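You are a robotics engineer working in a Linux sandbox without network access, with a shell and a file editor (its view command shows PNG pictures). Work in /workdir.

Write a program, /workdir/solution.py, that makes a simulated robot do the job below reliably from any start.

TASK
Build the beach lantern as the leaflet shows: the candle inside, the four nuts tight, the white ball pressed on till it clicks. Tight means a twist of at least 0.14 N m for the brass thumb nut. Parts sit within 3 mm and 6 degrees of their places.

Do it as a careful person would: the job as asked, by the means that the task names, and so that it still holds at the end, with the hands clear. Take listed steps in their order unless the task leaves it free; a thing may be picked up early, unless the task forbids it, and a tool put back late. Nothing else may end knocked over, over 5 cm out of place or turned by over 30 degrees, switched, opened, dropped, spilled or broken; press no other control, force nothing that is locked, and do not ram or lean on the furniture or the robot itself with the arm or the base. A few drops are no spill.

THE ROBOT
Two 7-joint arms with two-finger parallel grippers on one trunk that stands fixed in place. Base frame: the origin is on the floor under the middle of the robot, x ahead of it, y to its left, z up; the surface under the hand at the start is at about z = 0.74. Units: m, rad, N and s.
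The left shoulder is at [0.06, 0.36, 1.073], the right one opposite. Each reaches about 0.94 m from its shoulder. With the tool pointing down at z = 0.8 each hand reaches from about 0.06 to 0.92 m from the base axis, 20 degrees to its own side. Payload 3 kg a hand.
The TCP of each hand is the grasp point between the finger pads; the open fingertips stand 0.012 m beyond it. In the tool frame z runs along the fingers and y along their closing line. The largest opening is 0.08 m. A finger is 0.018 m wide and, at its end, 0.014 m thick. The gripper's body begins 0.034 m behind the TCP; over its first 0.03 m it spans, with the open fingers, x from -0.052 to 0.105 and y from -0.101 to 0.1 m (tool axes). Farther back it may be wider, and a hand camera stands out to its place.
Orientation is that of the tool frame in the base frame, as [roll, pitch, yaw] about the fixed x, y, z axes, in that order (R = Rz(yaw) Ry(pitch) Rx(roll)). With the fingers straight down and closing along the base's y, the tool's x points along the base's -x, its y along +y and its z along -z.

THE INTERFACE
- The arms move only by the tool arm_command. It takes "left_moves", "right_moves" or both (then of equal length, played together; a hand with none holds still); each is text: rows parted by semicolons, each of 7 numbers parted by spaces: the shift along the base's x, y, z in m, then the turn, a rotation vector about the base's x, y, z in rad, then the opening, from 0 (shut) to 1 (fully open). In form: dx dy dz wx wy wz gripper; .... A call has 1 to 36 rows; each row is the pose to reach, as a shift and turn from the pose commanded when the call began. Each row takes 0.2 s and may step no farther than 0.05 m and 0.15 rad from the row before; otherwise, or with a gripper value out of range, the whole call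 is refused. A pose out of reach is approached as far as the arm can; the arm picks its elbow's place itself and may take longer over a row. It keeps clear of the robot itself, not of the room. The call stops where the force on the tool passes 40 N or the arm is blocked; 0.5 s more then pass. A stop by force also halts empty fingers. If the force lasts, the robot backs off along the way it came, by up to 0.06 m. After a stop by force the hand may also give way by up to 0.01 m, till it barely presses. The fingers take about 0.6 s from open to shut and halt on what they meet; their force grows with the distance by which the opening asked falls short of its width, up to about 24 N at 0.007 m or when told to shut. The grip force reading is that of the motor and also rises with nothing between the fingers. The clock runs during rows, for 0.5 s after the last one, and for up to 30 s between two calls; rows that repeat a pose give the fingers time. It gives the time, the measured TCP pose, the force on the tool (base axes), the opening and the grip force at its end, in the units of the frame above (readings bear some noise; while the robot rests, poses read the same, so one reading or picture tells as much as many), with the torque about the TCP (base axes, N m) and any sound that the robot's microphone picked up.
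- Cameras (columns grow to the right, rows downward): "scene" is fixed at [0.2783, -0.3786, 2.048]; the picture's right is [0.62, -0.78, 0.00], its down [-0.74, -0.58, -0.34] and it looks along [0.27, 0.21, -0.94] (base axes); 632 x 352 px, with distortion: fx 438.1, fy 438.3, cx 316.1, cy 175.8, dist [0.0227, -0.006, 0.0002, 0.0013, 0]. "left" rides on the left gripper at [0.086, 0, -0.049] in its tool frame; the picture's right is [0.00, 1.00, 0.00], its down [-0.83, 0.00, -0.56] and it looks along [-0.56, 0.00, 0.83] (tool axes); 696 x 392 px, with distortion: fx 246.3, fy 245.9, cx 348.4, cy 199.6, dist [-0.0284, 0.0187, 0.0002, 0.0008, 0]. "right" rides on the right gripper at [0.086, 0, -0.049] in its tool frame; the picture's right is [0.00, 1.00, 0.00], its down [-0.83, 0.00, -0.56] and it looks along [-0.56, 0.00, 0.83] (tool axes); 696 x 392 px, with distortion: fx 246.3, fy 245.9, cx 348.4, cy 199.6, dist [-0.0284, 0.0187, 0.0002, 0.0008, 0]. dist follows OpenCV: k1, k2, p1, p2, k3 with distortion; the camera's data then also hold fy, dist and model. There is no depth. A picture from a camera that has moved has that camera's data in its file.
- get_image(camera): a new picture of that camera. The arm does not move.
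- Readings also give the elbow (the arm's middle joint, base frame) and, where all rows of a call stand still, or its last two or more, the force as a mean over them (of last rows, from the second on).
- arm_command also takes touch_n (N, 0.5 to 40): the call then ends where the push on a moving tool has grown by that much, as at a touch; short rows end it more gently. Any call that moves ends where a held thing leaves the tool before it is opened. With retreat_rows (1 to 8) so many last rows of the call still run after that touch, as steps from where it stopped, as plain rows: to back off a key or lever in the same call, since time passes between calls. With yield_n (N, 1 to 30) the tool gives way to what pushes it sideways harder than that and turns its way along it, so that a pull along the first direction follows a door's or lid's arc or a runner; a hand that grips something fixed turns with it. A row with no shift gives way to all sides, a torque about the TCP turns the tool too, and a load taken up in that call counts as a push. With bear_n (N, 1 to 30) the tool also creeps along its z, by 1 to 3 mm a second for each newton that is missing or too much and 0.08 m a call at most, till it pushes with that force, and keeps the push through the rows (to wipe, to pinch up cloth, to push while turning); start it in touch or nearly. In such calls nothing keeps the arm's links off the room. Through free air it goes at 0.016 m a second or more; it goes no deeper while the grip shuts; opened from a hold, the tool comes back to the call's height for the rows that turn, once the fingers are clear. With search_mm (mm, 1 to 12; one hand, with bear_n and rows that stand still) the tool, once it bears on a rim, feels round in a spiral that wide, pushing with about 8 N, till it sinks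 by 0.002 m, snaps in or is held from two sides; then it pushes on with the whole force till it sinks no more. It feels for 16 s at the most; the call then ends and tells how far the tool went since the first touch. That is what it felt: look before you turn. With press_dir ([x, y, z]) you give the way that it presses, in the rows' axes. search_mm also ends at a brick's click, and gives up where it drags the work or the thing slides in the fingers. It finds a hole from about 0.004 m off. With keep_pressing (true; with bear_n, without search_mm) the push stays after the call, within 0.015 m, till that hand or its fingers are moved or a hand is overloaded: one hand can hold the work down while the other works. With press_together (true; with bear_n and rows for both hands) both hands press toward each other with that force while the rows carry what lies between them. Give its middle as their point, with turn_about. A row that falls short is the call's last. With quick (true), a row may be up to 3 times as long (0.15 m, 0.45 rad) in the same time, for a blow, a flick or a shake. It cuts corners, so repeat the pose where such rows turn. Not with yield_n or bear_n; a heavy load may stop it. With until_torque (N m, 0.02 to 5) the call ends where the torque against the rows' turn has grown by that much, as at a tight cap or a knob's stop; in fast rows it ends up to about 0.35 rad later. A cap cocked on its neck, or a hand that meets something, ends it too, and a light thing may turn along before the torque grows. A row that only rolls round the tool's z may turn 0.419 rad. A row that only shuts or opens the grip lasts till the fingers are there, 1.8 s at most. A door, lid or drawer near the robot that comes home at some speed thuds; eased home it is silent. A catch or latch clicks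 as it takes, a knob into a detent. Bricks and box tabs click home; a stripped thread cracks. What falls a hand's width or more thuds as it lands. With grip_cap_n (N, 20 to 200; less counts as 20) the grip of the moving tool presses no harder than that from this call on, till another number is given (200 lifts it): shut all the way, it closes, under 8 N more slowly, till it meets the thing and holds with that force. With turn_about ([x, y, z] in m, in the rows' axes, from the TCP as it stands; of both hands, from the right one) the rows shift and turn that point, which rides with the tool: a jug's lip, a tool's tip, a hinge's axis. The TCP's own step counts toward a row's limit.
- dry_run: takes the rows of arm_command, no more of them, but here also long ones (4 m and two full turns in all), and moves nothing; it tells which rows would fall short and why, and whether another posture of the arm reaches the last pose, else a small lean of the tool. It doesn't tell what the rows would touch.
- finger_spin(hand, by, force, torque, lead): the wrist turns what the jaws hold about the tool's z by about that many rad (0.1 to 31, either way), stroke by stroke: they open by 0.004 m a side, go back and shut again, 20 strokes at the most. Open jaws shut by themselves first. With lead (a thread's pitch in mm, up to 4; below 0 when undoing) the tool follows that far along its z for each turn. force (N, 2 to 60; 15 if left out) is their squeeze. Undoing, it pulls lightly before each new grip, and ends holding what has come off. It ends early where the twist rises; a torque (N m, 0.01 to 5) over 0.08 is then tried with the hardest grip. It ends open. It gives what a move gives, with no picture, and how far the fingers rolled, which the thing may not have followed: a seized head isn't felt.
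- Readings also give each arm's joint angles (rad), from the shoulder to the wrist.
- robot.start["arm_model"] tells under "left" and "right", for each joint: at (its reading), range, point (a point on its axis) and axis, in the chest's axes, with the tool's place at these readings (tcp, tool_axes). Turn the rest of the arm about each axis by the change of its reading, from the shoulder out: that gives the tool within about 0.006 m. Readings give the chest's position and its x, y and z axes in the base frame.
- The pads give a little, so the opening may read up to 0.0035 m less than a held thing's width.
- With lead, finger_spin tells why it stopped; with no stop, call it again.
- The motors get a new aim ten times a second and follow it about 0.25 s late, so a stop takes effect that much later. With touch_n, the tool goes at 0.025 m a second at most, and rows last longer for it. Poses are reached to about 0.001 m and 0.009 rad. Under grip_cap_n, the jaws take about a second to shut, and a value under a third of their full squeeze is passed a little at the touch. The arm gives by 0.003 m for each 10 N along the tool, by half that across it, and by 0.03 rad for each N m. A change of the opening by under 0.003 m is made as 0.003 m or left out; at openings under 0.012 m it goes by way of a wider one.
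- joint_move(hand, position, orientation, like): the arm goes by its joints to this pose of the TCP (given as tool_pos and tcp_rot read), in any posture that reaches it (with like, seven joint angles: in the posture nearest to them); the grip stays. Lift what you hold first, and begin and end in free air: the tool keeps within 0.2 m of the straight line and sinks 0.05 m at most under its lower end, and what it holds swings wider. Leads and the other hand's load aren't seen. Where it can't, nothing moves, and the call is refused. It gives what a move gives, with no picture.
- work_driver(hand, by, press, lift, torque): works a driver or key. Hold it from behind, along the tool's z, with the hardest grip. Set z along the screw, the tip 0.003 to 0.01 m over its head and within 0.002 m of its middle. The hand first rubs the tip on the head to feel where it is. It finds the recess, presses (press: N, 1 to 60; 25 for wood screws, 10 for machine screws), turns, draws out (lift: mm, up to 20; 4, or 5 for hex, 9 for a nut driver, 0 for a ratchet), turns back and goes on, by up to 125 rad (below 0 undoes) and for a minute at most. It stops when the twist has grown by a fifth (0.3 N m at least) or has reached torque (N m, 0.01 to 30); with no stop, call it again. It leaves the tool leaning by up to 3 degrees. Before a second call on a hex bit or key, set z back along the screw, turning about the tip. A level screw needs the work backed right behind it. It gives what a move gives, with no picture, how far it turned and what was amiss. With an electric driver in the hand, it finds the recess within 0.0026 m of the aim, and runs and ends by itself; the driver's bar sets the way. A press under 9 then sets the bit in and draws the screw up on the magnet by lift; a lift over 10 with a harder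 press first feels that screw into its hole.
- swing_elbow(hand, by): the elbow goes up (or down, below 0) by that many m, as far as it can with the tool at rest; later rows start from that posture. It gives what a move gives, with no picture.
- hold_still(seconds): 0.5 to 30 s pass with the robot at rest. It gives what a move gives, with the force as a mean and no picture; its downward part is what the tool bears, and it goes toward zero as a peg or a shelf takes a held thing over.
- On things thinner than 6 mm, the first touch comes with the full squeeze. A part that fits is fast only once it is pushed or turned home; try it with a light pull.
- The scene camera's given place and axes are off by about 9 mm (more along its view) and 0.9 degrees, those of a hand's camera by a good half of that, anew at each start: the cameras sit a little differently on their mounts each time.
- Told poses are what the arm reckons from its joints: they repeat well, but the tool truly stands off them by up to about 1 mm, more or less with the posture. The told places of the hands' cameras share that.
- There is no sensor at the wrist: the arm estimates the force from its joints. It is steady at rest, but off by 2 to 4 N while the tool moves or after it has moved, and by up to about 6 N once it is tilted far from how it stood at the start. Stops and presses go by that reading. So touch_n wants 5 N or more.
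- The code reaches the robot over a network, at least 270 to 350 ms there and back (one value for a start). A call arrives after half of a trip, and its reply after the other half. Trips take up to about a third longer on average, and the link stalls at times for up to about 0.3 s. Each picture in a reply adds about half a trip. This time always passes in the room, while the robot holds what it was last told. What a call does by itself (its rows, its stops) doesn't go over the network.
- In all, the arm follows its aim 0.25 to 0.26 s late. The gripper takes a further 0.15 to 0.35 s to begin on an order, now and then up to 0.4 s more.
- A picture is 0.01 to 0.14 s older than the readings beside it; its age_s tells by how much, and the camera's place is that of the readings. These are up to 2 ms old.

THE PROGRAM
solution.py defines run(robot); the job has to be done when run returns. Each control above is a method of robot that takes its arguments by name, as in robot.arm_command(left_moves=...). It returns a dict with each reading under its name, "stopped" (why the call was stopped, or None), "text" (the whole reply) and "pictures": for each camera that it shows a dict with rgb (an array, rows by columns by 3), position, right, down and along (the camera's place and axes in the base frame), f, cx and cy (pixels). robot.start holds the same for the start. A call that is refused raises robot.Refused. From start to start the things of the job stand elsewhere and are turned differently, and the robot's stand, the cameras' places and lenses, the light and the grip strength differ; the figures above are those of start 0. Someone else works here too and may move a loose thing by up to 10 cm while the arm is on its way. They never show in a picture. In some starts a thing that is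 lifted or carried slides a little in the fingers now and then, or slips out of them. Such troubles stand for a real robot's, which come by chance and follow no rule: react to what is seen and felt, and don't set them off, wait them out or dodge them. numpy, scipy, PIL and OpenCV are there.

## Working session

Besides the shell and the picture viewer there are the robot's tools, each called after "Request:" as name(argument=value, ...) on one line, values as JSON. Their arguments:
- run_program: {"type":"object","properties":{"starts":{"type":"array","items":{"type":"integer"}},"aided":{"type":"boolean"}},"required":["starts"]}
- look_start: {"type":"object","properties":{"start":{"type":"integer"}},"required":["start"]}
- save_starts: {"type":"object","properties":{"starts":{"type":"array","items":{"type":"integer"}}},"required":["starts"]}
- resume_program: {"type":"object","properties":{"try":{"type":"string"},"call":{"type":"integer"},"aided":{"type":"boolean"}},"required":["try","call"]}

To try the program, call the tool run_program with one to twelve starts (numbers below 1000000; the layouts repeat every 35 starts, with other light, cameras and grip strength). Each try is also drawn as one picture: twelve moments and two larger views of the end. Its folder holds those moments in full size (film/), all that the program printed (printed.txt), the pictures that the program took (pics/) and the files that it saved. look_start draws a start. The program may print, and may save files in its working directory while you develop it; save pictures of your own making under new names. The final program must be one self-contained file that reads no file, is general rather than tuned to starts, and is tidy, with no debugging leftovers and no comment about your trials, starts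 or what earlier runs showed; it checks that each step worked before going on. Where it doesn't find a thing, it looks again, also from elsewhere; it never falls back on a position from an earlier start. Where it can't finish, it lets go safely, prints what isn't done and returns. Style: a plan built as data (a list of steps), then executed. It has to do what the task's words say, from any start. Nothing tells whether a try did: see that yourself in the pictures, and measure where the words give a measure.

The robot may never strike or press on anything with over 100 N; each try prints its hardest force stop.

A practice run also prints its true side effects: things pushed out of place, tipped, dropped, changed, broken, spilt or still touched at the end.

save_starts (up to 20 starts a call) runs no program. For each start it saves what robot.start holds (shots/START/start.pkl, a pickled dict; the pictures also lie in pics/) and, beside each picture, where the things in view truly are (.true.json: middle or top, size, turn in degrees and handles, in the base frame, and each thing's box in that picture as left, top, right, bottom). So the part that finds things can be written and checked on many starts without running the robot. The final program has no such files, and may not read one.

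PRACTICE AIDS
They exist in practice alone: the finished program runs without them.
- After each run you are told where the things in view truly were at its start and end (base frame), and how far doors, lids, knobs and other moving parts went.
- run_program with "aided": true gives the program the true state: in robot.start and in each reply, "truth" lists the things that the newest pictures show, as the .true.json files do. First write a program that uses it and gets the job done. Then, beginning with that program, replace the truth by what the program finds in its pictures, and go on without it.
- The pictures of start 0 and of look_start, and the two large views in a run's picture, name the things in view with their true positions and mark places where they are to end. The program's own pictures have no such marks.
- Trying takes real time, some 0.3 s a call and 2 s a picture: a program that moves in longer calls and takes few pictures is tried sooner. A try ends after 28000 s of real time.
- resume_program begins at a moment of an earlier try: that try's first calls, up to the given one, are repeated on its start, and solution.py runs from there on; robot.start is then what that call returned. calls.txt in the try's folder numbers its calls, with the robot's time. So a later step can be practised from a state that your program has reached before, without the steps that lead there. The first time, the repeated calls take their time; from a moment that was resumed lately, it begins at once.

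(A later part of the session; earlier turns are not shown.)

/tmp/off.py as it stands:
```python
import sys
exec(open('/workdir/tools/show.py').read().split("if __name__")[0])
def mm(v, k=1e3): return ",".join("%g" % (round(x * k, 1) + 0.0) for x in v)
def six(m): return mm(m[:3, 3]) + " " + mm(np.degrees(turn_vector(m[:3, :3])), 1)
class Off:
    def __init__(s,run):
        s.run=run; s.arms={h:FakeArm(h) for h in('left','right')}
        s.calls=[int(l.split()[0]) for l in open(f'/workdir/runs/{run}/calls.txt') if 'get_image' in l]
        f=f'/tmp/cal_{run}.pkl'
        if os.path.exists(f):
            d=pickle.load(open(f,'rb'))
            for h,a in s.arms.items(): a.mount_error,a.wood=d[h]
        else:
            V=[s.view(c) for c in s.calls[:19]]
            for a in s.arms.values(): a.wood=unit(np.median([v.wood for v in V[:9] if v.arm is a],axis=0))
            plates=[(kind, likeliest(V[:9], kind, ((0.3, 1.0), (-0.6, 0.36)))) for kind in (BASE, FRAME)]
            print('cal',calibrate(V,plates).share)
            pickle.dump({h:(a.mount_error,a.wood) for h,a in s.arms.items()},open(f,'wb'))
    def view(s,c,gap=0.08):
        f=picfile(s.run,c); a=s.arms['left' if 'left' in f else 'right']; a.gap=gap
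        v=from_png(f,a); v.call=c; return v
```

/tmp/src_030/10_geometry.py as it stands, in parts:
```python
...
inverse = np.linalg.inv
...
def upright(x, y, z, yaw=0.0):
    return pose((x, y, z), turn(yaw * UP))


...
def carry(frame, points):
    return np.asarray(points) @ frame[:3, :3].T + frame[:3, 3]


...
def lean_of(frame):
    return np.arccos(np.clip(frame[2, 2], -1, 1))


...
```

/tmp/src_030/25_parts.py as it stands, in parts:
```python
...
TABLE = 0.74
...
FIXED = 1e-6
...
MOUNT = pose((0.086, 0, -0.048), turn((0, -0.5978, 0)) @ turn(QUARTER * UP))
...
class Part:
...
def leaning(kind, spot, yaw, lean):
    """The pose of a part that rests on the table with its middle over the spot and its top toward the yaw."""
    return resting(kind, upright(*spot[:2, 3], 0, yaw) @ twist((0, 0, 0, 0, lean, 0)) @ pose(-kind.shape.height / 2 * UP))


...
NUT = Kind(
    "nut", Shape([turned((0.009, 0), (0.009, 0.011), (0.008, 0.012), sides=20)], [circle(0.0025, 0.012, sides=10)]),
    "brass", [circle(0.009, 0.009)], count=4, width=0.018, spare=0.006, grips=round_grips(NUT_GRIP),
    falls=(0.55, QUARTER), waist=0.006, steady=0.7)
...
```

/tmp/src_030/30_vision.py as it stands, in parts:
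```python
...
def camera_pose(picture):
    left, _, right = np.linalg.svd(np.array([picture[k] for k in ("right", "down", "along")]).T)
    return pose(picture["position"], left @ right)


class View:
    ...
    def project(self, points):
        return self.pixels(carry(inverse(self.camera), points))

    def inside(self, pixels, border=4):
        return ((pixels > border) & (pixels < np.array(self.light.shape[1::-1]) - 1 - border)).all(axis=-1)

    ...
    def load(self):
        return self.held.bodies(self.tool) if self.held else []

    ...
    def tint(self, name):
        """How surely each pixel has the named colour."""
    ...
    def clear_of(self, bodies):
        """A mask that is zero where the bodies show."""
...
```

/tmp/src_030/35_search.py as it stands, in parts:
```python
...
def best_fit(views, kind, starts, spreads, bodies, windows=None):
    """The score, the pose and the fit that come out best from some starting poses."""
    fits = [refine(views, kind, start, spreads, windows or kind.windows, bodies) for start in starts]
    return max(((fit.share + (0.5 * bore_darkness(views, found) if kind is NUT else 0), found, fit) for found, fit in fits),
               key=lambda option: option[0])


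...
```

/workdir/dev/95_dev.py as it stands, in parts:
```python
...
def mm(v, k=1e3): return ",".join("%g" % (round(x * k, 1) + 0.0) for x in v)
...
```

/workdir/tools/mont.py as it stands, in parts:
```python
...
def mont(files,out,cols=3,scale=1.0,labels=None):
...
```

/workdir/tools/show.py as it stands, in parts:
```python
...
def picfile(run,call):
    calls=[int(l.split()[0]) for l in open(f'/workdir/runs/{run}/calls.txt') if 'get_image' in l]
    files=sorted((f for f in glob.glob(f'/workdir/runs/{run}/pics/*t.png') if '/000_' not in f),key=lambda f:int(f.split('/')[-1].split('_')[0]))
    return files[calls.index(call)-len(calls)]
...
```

View /workdir/view/a.png

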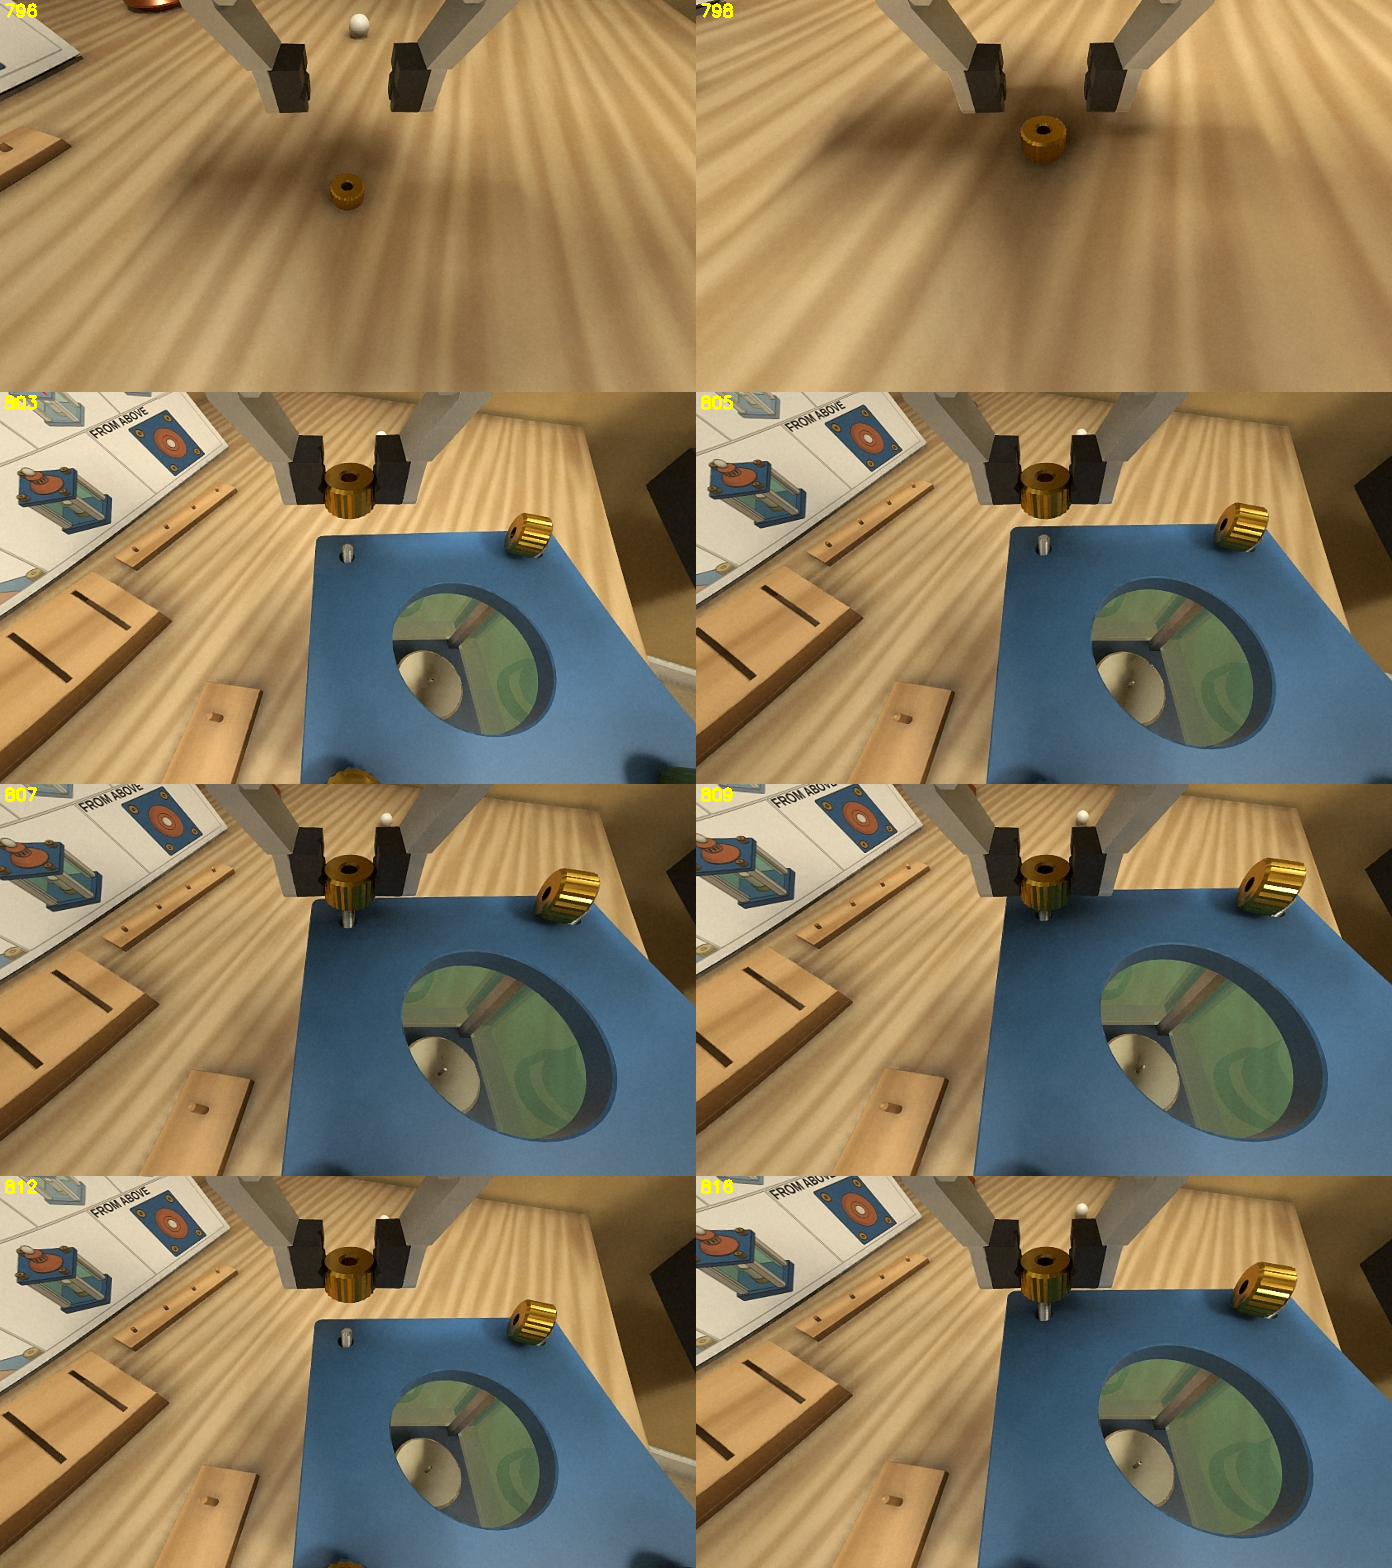

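```bash
cd /workdir; cat dev/95_dev.py; python3 - <<'EOF'
import json,glob
exec(open('/tmp/off.py').read())
run='031_start215'
calls=[int(l.split()[0]) for l in open(f'runs/{run}/calls.txt') if 'get_image' in l]
for c in calls:
    if 440<c<830:
        f=picfile(run,c); t=camera_pose(json.load(open(f[:-4]+'.json')))@inverse(MOUNT)
        if t[2,3]<0.92: print(c,'L' if 'left' in f else 'R',mm(t[:3,3]),'%.0f/%.0f'%(np.degrees(np.arctan2(-t[0,1],t[1,1])),np.degrees(np.arccos(-t[2,2]))),end=' | ')
EOF
```

```text
# ---- dev harness ----
import resource, pickle, base64, zlib, time, traceback
np.set_printoptions(precision=4, suppress=True, linewidth=200)
BYNAME = {k.name: k for k in (BASE, ROD, CUP, CANDLE, POST, PANE, FRAME, NUT, HOOD, BALL, LEAFLET, STRIP)}
LATER = 0
RESUME = None
STOP_AFTER = None
DEV = dict(calls=0, t=0.0, fits=[], states={})

def log(*a):
    with open("log.txt", "a") as f:
        print("[%d %.0f]" % (DEV["calls"], DEV["t"]), *a, file=f)

class Counted:
    def __init__(s, robot): s.robot = robot; s.start = robot.start; s.Refused = robot.Refused
    def __getattr__(s, name):
        def call(**k):
            r = getattr(s.robot, name)(**k); DEV["calls"] += 1; DEV["t"] = r.get("t", DEV["t"])
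            if name == "get_image":
                for p in r["pictures"].values(): p["call"] = DEV["calls"]
            else:
                h = k.get("hand") or ("left" if "left_moves" in k else "right")
                opts = {a: b for a, b in k.items() if not a.endswith("_moves") and a not in ("hand", "position", "orientation", "like", "lead", "force")}
                extra = {a: b for a, b in r.items() if not a.startswith(("left", "right", "chest", "stopped", "head")) and a not in ("t", "text", "pictures", "truth")}
                DEV.setdefault("trace", []).append((DEV["calls"], h, name, r[h + "_tool_pos"], r[h + "_tcp_rot"], r[h + "_elbow"], r[h + "_joint angles"], r[h + "_contact_force"], r[h + "_finger_gap"]))
                for key in [key for key in extra if key.startswith(("hardest", "stops so far"))]:
                    if DEV.get(key) == extra[key]: del extra[key]
                    else: DEV[key] = extra[key]
                if set(opts) - {"touch_n"} or r.get("stopped") or extra:
                    why = r.get("stopped") or ""
                    log(h[0].upper(), "" if name == "arm_command" else name, opts if opts != {"touch_n": 6} else "", mm(r[h + "_tool_pos"]), "F", mm(r[h + "_contact_force"], 1),
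                        "gap", r[h + "_finger_gap"], "TOUCH" if "as much as was asked" in why else why, extra or "")
            if r.get("truth"):
                DEV["truth"] = r["truth"]; DEV.setdefault("truths", {})[DEV["calls"]] = r["truth"] if name == "get_image" else None
            return r
        return call

_view_init = View.__init__
def _vi(self, picture, arm):
    _view_init(self, picture, arm); self.call = picture.get("call")
View.__init__ = _vi

def mm(v, k=1e3): return ",".join("%g" % (round(x * k, 1) + 0.0) for x in v)
def six(m): return mm(m[:3, 3]) + " " + mm(np.degrees(turn_vector(m[:3, :3])), 1)
def vinfo(v): return (v.call, v.arm.name, v.gap, v.arm.mount_error, v.arm.wood)
_refine, _refine_held = refine, refine_held
def refine(views, kind, place, spreads, windows=(5, 3, 2, 1.5), bodies=()):
    out, fit = _refine(views, kind, place, spreads, windows, bodies)
    if len(views) < 4 and DEV.get("on") and not DEV.get("quiet"):
        DEV["fits"].append(("stand", [vinfo(v) for v in views], kind.name, place, out))
        log("f%d" % (len(DEV["fits"]) - 1), kind.name, mm(out[:3, 3]), "y%.1f" % np.degrees(yaw_of(out)), "d%.1f" % (1e3 * apart(place, out)), "sh %.2f" % fit.shares[-1], fit.count)
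    return out, fit
def refine_held(view, kind, place):
    out = _refine_held(view, kind, place)
    DEV["fits"].append(("held", [vinfo(view)], kind.name, view.tool @ place, view.tool @ out))
    log("f%d" % (len(DEV["fits"]) - 1), "held", kind.name, "d", six(out @ inverse(place)), "gap", view.gap)
    return out
_together = refine_together
def refine_together(views, parts, about, spreads, windows, around):
    change, fit = _together(views, parts, about, spreads, windows, around)
    DEV["fits"].append(("group", [vinfo(v) for v in views], [(p.kind.name, change @ p.place) for p in parts], [(p.kind.name, p.place) for p in around if p not in parts], None))
    w = change @ about
    if not DEV.get("quiet"): log("f%d" % (len(DEV["fits"]) - 1), "lantern" if spreads[0] > 0.002 else "guide", mm(w[:2, 3]), "y%.1f" % np.degrees(yaw_of(w)), "d", mm((w - about)[:2, 3]), "sh %.2f" % fit.share, fit.count)
    return change, fit
_identify = Scene.identify
def _id(self, views, held=()):
    on = DEV.get("on"); DEV["on"] = False
    _identify(self, views, held); DEV["on"] = on
    DEV.setdefault("surveys", []).append([vinfo(v) for v in views])
    log("FOUND", " ".join("%s:%.0f,%.0f" % (p.kind.name[-4:] + ("" if p.stands else "/%.2f" % lean_of(p.place)), *p.place[:2, 3] * 1e3) for p in self.loose))
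Scene.identify = _id
def _quiet(f, tell):
    def g(*a):
        q = DEV.get("quiet"); DEV["quiet"] = True
        try: out = f(*a)
        finally: DEV["quiet"] = q
        if not q and DEV.get("on"): tell(out, *a)
        return out
    return g
refine_found = _quiet(refine_found, lambda out, views, kind, *a: log("found %s %s lean %.2f sh %.2f" % (kind.name, mm(out[0][:3, 3]), lean_of(out[0]), out[1].share)))
_righting = best_righting
def best_righting(scene, arms, part):
    t = _righting(scene, arms, part)
    if t:
        a, b = t.part.place @ t.grip, t.goal @ t.grip
        log("RIGHTING", part.kind.name, t.arm.name, "cost %.1f lean %.2f>%.2f" % (t.cost, lean_of(t.part.place), lean_of(t.goal)), *("| %s z %s bend %.2f roll %.2f turn %.2f" % (mm(p[:3, 3]), mm(p[:3, 2], 1), q.bend, q.roll, q.turn) for p in (a, b) for q in [t.arm.posture(p)]))
    return t
Scene.find_lantern = _quiet(Scene.find_lantern, lambda out, sc, *a: log("f%d" % (len(DEV["fits"]) - 1), "LANTERN", mm(sc.origin[:2, 3]), "y%.1f" % np.degrees(yaw_of(sc.origin))))
_offer = Builder.offer
def _of(self, seat):
    arm = _offer(self, seat); log("PROUD %s %.1f" % (seat.kind.name, 1e3 * (arm.tool[2, 3] - DEV["seated"][2, 3]))); return arm
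Builder.offer = _of
_filled = Scene.shows_filled
def _fi(self, views, seat):
    DEV["quiet"] = True
    place = self.origin @ seat.place
    out, fit = _refine(views, seat.kind, place, (0.001, 0.001, 0.001, FIXED, FIXED, FIXED), (3, 2, 1.5), [b for p in self.lantern for b in p.bodies()])
    DEV["fits"].append(("stand", [vinfo(v) for v in views], seat.kind.name, place, out))
    ok = _filled(self, views, seat); DEV["quiet"] = False
    log("f%d" % (len(DEV["fits"]) - 1), "FILLED", seat.kind.name, ok, "%.2f" % fit.share, np.round(fit.shares, 2), fit.count, "d", mm((out - place)[:3, 3])); return ok
Scene.shows_filled = _fi
_line_up = Builder.line_up
def _lu(self, *a):
    s = _line_up(self, *a); DEV["seated"] = s; log("seated", mm(s[:3, 3]), "left to go", mm((s[:3, 3] - a[0].tool[:3, 3])[:2]), "rot", mm(np.degrees(turn_vector(s[:3, :3] @ a[0].tool[:3, :3].T)), 1), a[3] if any(a[3]) else ""); return s
Builder.line_up = _lu

def dump_state(b):
    sc = b.scene
    P = lambda p: {**vars(p), "kind": p.kind.name}
    return dict(arms=[{k: v for k, v in vars(a).items() if k not in ("robot", "reply", "held")} for a in b.arms],
                loose=[P(p) for p in sc.loose], lantern=[P(p) for p in sc.lantern],
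                fixtures=[(s.corners, p) for s, p in sc.fixtures],
                overviews=b.overviews, rest={k: v for k, v in vars(sc).items() if k not in ("loose", "lantern", "fixtures")})
def load_state(b, d):
    sc = b.scene
    P = lambda p: Part(**{**p, "kind": BYNAME[p["kind"]]})
    for a, v in zip(b.arms, d["arms"]): vars(a).update(v)
    sc.loose = [P(p) for p in d["loose"]]; sc.lantern = [P(p) for p in d["lantern"]]
    sc.fixtures = [(Solid(c), p) for c, p in d["fixtures"]]; vars(sc).update(d["rest"]); b.overviews = d.get("overviews", 1)

def _wrap(k, name, action):
    def step(b, *args):
        log("STEP", k, name)
        try:
            action(b, *args)
            DEV["states"][k + 1] = (DEV["calls"], dump_state(b))
        except Exception as e:
            log("RAISED", repr(e) if isinstance(e, Trouble) else traceback.format_exc()); raise
        finally:
            DEV["on"] = True
            pickle.dump(DEV, open("dev.pkl", "wb"))
    return step
_plan, _run = plan, run
def run(robot):
    steps = [(name, _wrap(k, name, action), *rest) for k, (name, action, *rest) in enumerate(_plan())]
    first = 0
    if RESUME:
        first, calls, state = pickle.loads(zlib.decompress(base64.b64decode(RESUME)))
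        DEV["calls"] = calls; DEV["on"] = True
        init = Builder.__init__
        def resumed(self, robot):
            pics = {h: robot.get_image(camera=h) for h in ("left", "right")}
            robot.start = {**robot.robot.hold_still(seconds=0.5), "pictures": {h: r["pictures"][h] for h, r in pics.items()}}
            init(self, robot); load_state(self, state)
            if LATER:
                DEV["calls"] = LATER
                for a in self.arms: a.note(robot.start); a.tool = a.reading @ a.bias
                self.look_again()
            for _, _, *rest in steps[:first]:
                for seat in rest:
                    seat.part = min((p for p in self.scene.lantern if p.kind is seat.kind), key=lambda p: apart(p.place, self.scene.origin @ seat.place))
        Builder.__init__ = resumed
    globals()["plan"] = lambda: steps[first:STOP_AFTER] + steps[-1:] * bool(STOP_AFTER)
    _run(Counted(robot))
    log("END", resource.getrusage(resource.RUSAGE_SELF).ru_maxrss // 1024, "MB")
469 R 766.8,-141.8,815.5 60/0 | 471 R 765.6,-143.1,774.8 60/0 | 476 R 427.8,76.8,918.2 98/0 | 478 R 426.1,75.7,910.2 99/0 | 480 R 426.8,75.5,897.5 99/0 | 482 R 426.4,75.6,890.4 99/0 | 484 R 426.3,77.7,887.9 -33/1 | 486 R 425.7,77.4,888.4 99/0 | 488 R 425.8,77,885.6 -33/1 | 490 R 425.8,77.4,886.4 99/1 | 492 R 425.1,76.8,886.5 56/1 | 494 R 424.8,76.6,886.8 99/1 | 496 R 425.5,76.7,898 99/1 | 498 R 425.2,76.8,917.6 99/1 | 510 R 852.3,-33.4,816.3 -5/30 | 512 R 852,-33.9,777.3 -6/34 | 554 R 867.5,-27.1,817 -165/34 | 556 R 870.2,-27.5,776.9 -165/34 | 596 R 866.3,-26.3,816.8 -173/34 | 598 R 870.6,-28.3,776.8 -173/35 | 638 R 865.3,-27.7,817.5 -173/34 | 640 R 871,-27.9,777 -173/34 | 648 R 720,-192,917.3 98/34 | 650 R 721.9,-197.1,815.3 45/0 | 652 R 721.4,-191.3,775.7 45/0 | 657 R 550.8,28.9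,917.9 68/0 | 659 R 549.1,28,908.3 68/0 | 661 R 548.9,27.7,897.4 68/0 | 663 R 548.6,28.2,892.8 68/0 | 666 R 548.2,27.4,915.7 68/1 | 668 R 549.6,28.2,908.7 68/1 | 670 R 549.6,28.6,897 68/1 | 672 R 549.1,28.3,892.7 68/1 | 675 R 548.9,28.2,915.6 68/0 | 677 R 548.8,27.9,908.6 68/0 | 679 R 548.1,28,896.4 68/0 | 681 R 548.4,27.8,892.7 68/0 | 684 R 548.1,27.7,915.4 68/0 | 686 R 549.6,29.2,908.6 68/0 | 688 R 549.1,29.2,896.6 68/0 | 690 R 549.2,29,892.3 68/0 | 693 R 548.2,28.5,915.2 68/0 | 695 R 548,29.3,908.8 68/0 | 697 R 548.4,29.2,896.6 68/0 | 699 R 548.4,29.4,892.5 68/0 | 702 R 549,28.2,915.2 68/0 | 704 R 549.6,28.4,908 68/0 | 706 R 549.8,28.5,896.5 68/0 | 708 R 549.9,28.5,892.4 68/1 | 757 R 723.1,-193.8,816.9 -174/24 | 759 R 725.8,-193.5,777.7 -174/25 | 796 L 599.8,-138,815.8 -75/0 | 798 L 600.4,-138.3,775.8 -75/0 | 803 L 549.8,29,917.3 -67/0 | 805 L 551,27,908.8 -66/0 | 807 L 551.6,27,896.8 -66/0 | 809 L 551.6,27,892.6 -66/0 | 812 L 550.2,27.3,915.9 -66/0 | 814 L 551.4,26.5,908.2 -66/0 | 816 L 552.1,26,896.3 -66/0 | 818 L 552.3,25.9,892.5 -66/0 | 821 L 551.5,26.7,915.1 -66/0 | 823 L 551.2,27,908 -66/0 | 825 L 551.6,27,895.9 -66/0 | 827 L 551.7,27.5,891.7 -66/0 | 
```

```bash
cd /workdir; cat > /tmp/z1.py <<'EOF'
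exec(open('/tmp/off.py').read())
import json
def crop(run,c,cx,cy,h=40,s=4):
    im=rot(cv2.imread(picfile(run,c))); return cv2.resize(im[cy-h:cy+h,cx-h:cx+h],None,fx=s,fy=s,interpolation=cv2.INTER_CUBIC)
r='031_start215'
L=[(471,348,135),(476,348,110),(480,348,110),(482,348,110),(652,348,135),(657,348,110),(661,348,110),(663,348,110),(798,348,135),(803,348,110),(807,348,110),(809,348,110)]
mont([crop(r,*a) for a in L],'/workdir/view/a.png',4,1.0,[str(a[0]) for a in L])
EOF
python3 /tmp/z1.py; grep -l "upside down" runs/*/printed.txt; grep -c "won't go in" runs/*/printed.txt | grep -v ":0"; grep -h "PROUD nut" runs/026*/log.txt | awk '{printf "%s ", $NF}'
```

```text
runs/026_start145/printed.txt
runs/009_start16/printed.txt:1
runs/009_start30/printed.txt:1
runs/009_start4/printed.txt:1
runs/011_start4/printed.txt:3
runs/018_start64/printed.txt:8
runs/022_start66/printed.txt:1
runs/026_start154/printed.txt:1
runs/026_start163/printed.txt:5
runs/028_start163/printed.txt:2
runs/029_start200/printed.txt:1
runs/029_start203/printed.txt:6
runs/029_start208/printed.txt:6
runs/031_start215/printed.txt:3
5.5 5.4 6.6 6.2 5.3 5.8 5.6 1.1 5.5 5.6 5.5 5.7 5.1 5.3 4.7 5.1 6.0 5.5 5.6 5.2 5.6 5.7 5.6 5.3 5.1 5.4 5.4 5.0 5.3 5.4 5.6 5.5 4.7 5.5 5.2 5.6 5.6 6.3 5.3 5.1 6.0 6.0 5.9 5.9 5.3 5.4 5.9 4.9 
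```

View /workdir/view/a.png

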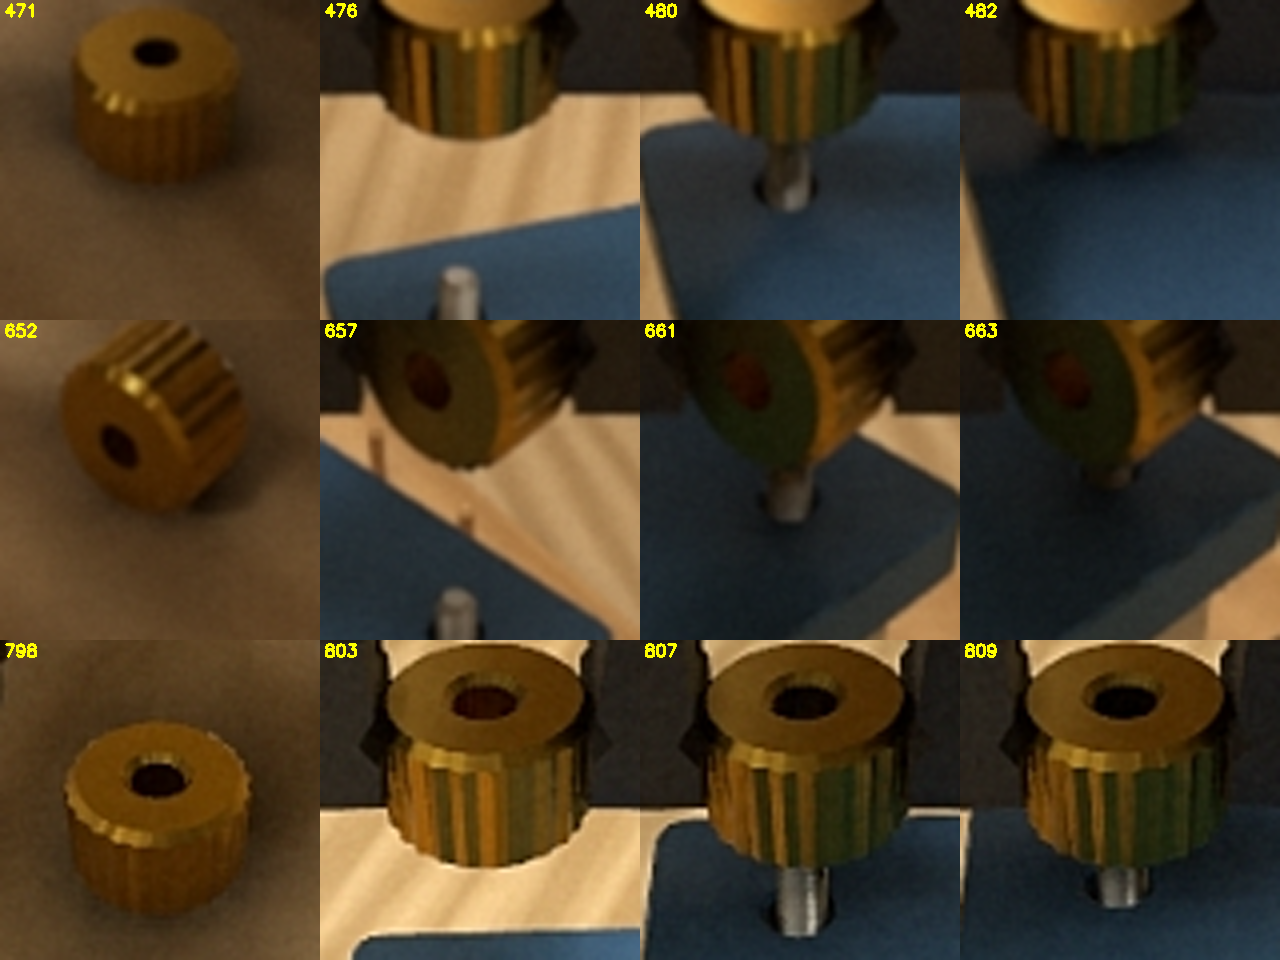

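```bash
cd /workdir; cat > /tmp/z2.py <<'EOF'
exec(open('/tmp/off.py').read())
def crop(run,c,cx=348,cy=150,w=110,h=100,s=1.5):
    im=rot(cv2.imread(picfile(run,c))); return cv2.resize(im[cy-h:cy+h,cx-w:cx+w],None,fx=s,fy=s,interpolation=cv2.INTER_CUBIC)
if __name__=='__main__':
    r=sys.argv[1]; L=[int(a) for a in sys.argv[2:]]
    mont([crop(r,a) for a in L],'/workdir/view/a.png',4,1.0,[str(a) for a in L])
EOF
python3 /tmp/z2.py 031_start215 510 512 554 556 596 598 638 640 648 650 757 759;  awk '$1>=498 && $1<=660 {printf "%s:%s%s ", $1, int($2), substr($4,1,1)}' runs/031_start215/calls.txt
```

```text
498:1399g 499:1404a 500:1404g 501:1408a 502:1409g 503:1413a 504:1414g 505:1418a 506:1418g 507:1423a 508:1423g 509:1431a 510:1431g 511:1434a 512:1435g 513:1437a 514:1439a 515:1440a 516:1443a 517:1448a 518:1449j 519:1452a 520:1456a 521:1456g 522:1460a 523:1460g 524:1463a 525:1463g 526:1467a 527:1468j 528:1471a 529:1471g 530:1475a 531:1475g 532:1478a 533:1482a 534:1483g 535:1486a 536:1487g 537:1490a 538:1492j 539:1495a 540:1495g 541:1499a 542:1499g 543:1512a 544:1512g 545:1516a 546:1517g 547:1521a 548:1522g 549:1526a 550:1527g 551:1531a 552:1532g 553:1542a 554:1542g 555:1546a 556:1546g 557:1548a 558:1551a 559:1557a 560:1560a 561:1562a 562:1566a 563:1567g 564:1571a 565:1571g 566:1574a 567:1574g 568:1578a 569:1579j 570:1582a 571:1583g 572:1586a 573:1587g 574:1590a 575:1594a 576:1594g 577:1598a 578:1598g 579:1602a 580:1603j 581:1606a 582:1607g 583:1611a 584:1611g 585:1622a 586:1622g 587:1627a 588:1627g 589:1632a 590:1632g 591:1637a 592:1637g 593:1642a 594:1642g 595:1652a 596:1653g 597:1656a 598:1657g 599:1659a 600:1662a 601:1668a 602:1670a 603:1671j 604:1674a 605:1678a 606:1679g 607:1682a 608:1683g 609:1686a 610:1686g 611:1689a 612:1692a 613:1692g 614:1696a 615:1696g 616:1699a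 617:1703a 618:1703g 619:1707a 620:1708g 621:1711a 622:1713j 623:1715a 624:1716g 625:1720a 626:1720g 627:1733a 628:1733g 629:1738a 630:1738g 631:1743a 632:1743g 633:1748a 634:1748g 635:1753a 636:1753g 637:1763a 638:1763g 639:1767a 640:1767g 641:1770a 642:1771a 643:1774a 644:1779a 645:1784a 646:1785a 647:1788a 648:1789g 649:1793a 650:1794g 651:1797a 652:1798g 653:1800a 654:1802a 655:1805a 656:1808a 657:1808g 658:1810a 659:1811g 660:1813a 
```

View /workdir/view/a.png

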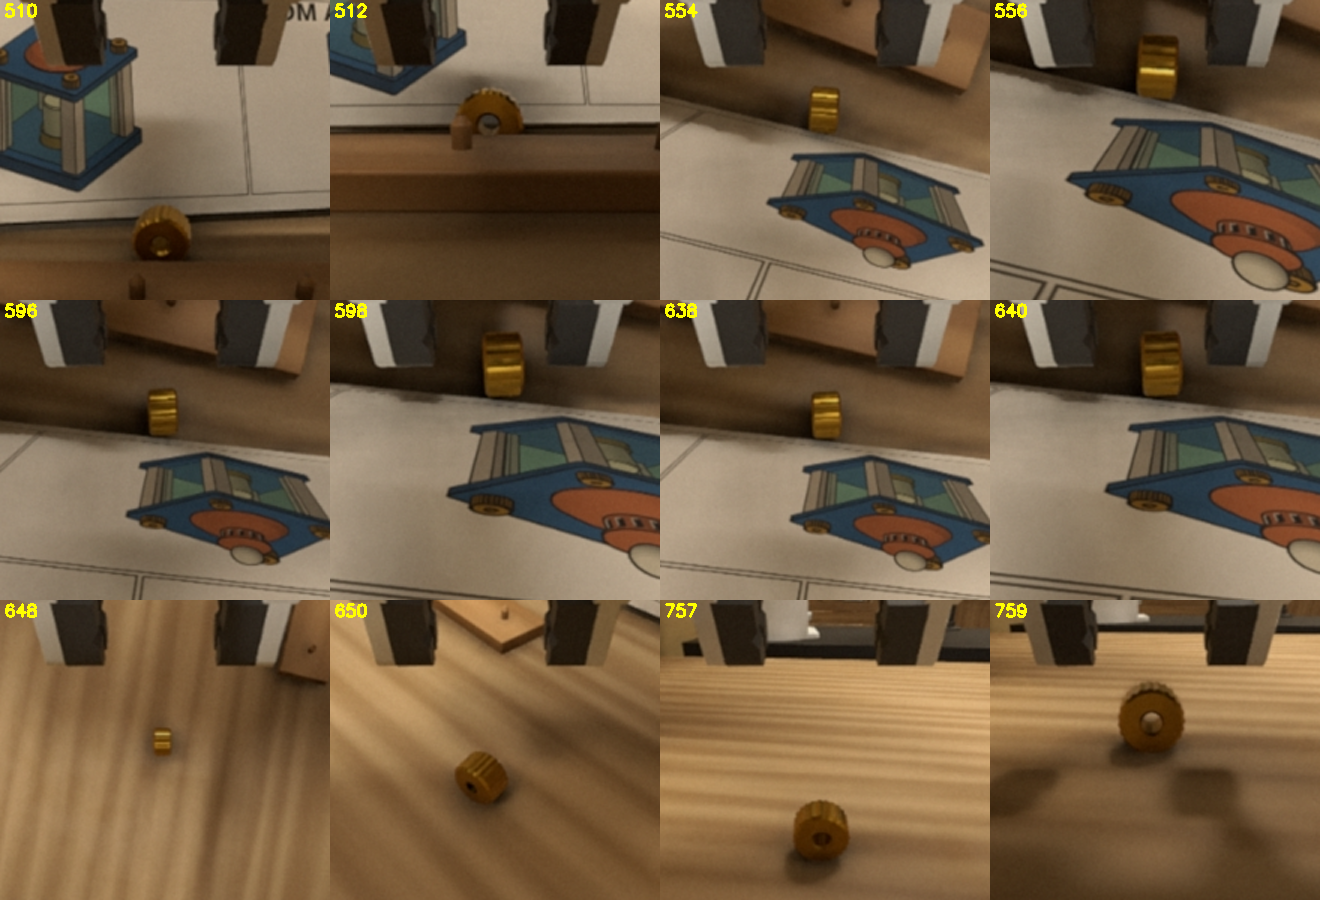

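```bash
cd /workdir; rm -f /tmp/cal_*.pkl; cat > /tmp/n1.py <<'EOF'
exec(open('/tmp/off.py').read())
o=Off('031_start215')
def sil(views,place):
    sc=[]
    for v in views:
        px=v.project(carry(place,NUT.shape.wire))
        if not v.inside(px,8).all(): continue
        lo=np.maximum(px.min(0).astype(int)-14,0); hi=px.max(0).astype(int)+15; win=np.s_[lo[1]:hi[1],lo[0]:hi[0]]
        if not hasattr(v,'br'): v.br=v.tint('brass'); v.free=v.clear_of(v.hand)
        m=np.zeros(v.br[win].shape,np.uint8); cv2.fillConvexPoly(m,cv2.convexHull(((px-lo)*16).round().astype(np.int32)),1,shift=4)
        t=v.br[win]*v.free[win]; m=m*v.free[win]
        near=ndimage.distance_transform_edt(m==0)<0.3*np.ptp(px,axis=0).max()
        sc.append(np.minimum(t,m).sum()/(np.maximum(t,m)*near).sum())
    return np.array(sc)
ims=[]
for calls,xy in (((544,546,548,550,552),(0.87,-0.027)),((586,588,590,592,594),(0.87,-0.027)),((554,),(0.87,-0.027)),((554,556),(0.87,-0.027)),((648,),(0.721,-0.191)),((650,),(0.721,-0.191)),((650,652),(0.721,-0.191)),((469,),(0.7656,-0.143)),((469,471),(0.7656,-0.143)),((796,798),(0.6004,-0.138))):
    V=[o.view(c,0.03 if len(calls)<3 else 0.08) for c in calls]; p=upright(*xy,TABLE)
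    s,f,fit=best_fit(V,NUT,[p],(0.008,0.008,*NUT.play),[])
    print(calls,'stand %.2f sh %.2f'%(s,fit.share),mm(f[:3,3]),sil(V,f))
    for lean in NUT.falls:
        starts=[leaning(NUT,f,yaw,lean) for yaw in np.arange(12)*np.pi/6]
        s,g,fit=best_fit(V,NUT,starts,(0.004,0.004,0.2*NUT.waist,0.1,0.1,FIXED),[])
        print('     lean %.2f  %.2f sh %.2f'%(lean_of(g),s,fit.share),mm(Part(NUT,g).middle),'az %.0f'%np.degrees(np.arctan2(g[1,2],g[0,2])),sil(V,g))
    for v in (V if len(calls)!=5 or calls[0]==544 else []):
        c=v.project(np.array([*xy,TABLE+0.007])).astype(int); h=30; w=np.s_[max(0,c[1]-h):c[1]+h,max(0,c[0]-h):c[0]+h]
        a=(v.light[w]**(1/2.2)*255)[...,::-1]; b=np.dstack([v.tint('brass')[w]*255]*3)
        if len(calls)>1: ims.append(rot(cv2.resize(np.hstack([b,a]).astype('u1'),(360,180),interpolation=cv2.INTER_CUBIC)))
mont(ims,'/workdir/view/a.png',4,1.0,['']*len(ims))
EOF
python3 /tmp/n1.py
```

```text
cal 0.8967950010078614
(544, 546, 548, 550, 552) stand 0.86 sh 0.64 872.5,-25.5,740.1 [0.178 0.632 0.144 0.572 0.448]
     lean 0.38  0.75 sh 0.62 870.9,-25.7,748 az -94 [0.176 0.642 0.139 0.572 0.452]
     lean 1.51  0.78 sh 0.64 871.8,-24.5,746.4 az -2 [0.176 0.63  0.137 0.576 0.441]
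(586, 588, 590, 592, 594) stand 0.81 sh 0.61 872.1,-25.5,740 [0.241 0.638 0.157 0.564 0.44 ]
     lean 0.57  0.76 sh 0.58 876.9,-24.8,748.4 az -1 [0.132 0.523 0.023 0.48  0.393]
     lean 1.49  0.81 sh 0.65 871.6,-24.7,746.6 az 1 [0.238 0.637 0.145 0.577 0.457]
(554,) stand 0.74 sh 0.72 873.4,-27.6,740 [0.627]
     lean 0.59  0.70 sh 0.49 876,-27.9,748.7 az -60 [0.587]
     lean 1.64  0.67 sh 0.67 875.9,-26.1,748.8 az 118 [0.587]
(554, 556) stand 0.53 sh 0.58 873.3,-27.7,740 [0.624 0.51 ]
     lean 0.57  0.52 sh 0.45 874.1,-27.1,749.6 az 111 [0.628 0.535]
     lean 1.47  0.63 sh 0.34 874.2,-28,749.4 az -34 [0.561 0.489]
(648,) stand 0.37 sh 0.47 716.3,-188.3,740 [0.412]
     lean 0.51  0.72 sh 0.68 715.5,-194.6,752.3 az 116 [0.483]
     lean 1.55  0.57 sh 0.57 714.6,-191.9,748.1 az 154 [0.357]
(650,) stand 0.49 sh 0.53 720.9,-191.5,740 [0.828]
     lean 0.51  0.80 sh 0.82 718.8,-194,750.2 az 126 [0.874]
     lean 1.56  1.14 sh 0.85 719.7,-193.7,748.2 az 5 [0.888]
(650, 652) stand 0.57 sh 0.55 721.7,-191.3,740.1 [0.802 0.814]
     lean 0.61  0.74 sh 0.70 718.9,-194.7,750.4 az -29 [0.851 0.816]
     lean 1.66  1.08 sh 0.72 719.9,-192.9,748.3 az 6 [0.836 0.845]
(469,) stand 1.12 sh 0.79 765.3,-143,740 [0.886]
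     lean 0.48  0.98 sh 0.65 765.2,-143,749.8 az -114 [0.706]
     lean 1.58  0.61 sh 0.61 764.7,-144.3,748.2 az 127 [0.801]
(469, 471) stand 1.17 sh 0.77 765.4,-143.4,740.1 [0.901 0.88 ]
     lean 0.38  0.86 sh 0.53 764.3,-144.8,748.2 az -70 [0.856 0.811]
     lean 1.59  0.67 sh 0.61 766.2,-142.2,745.9 az -61 [0.766 0.747]
(796, 798) stand 1.00 sh 0.61 600.8,-138.5,740.3 [0.893 0.563]
     lean 0.53  0.99 sh 0.60 601.1,-137.4,749.7 az 120 [0.776 0.52 ]
     lean 1.62  0.61 sh 0.55 601.2,-139.3,746.3 az -31 [0.8   0.531]
```

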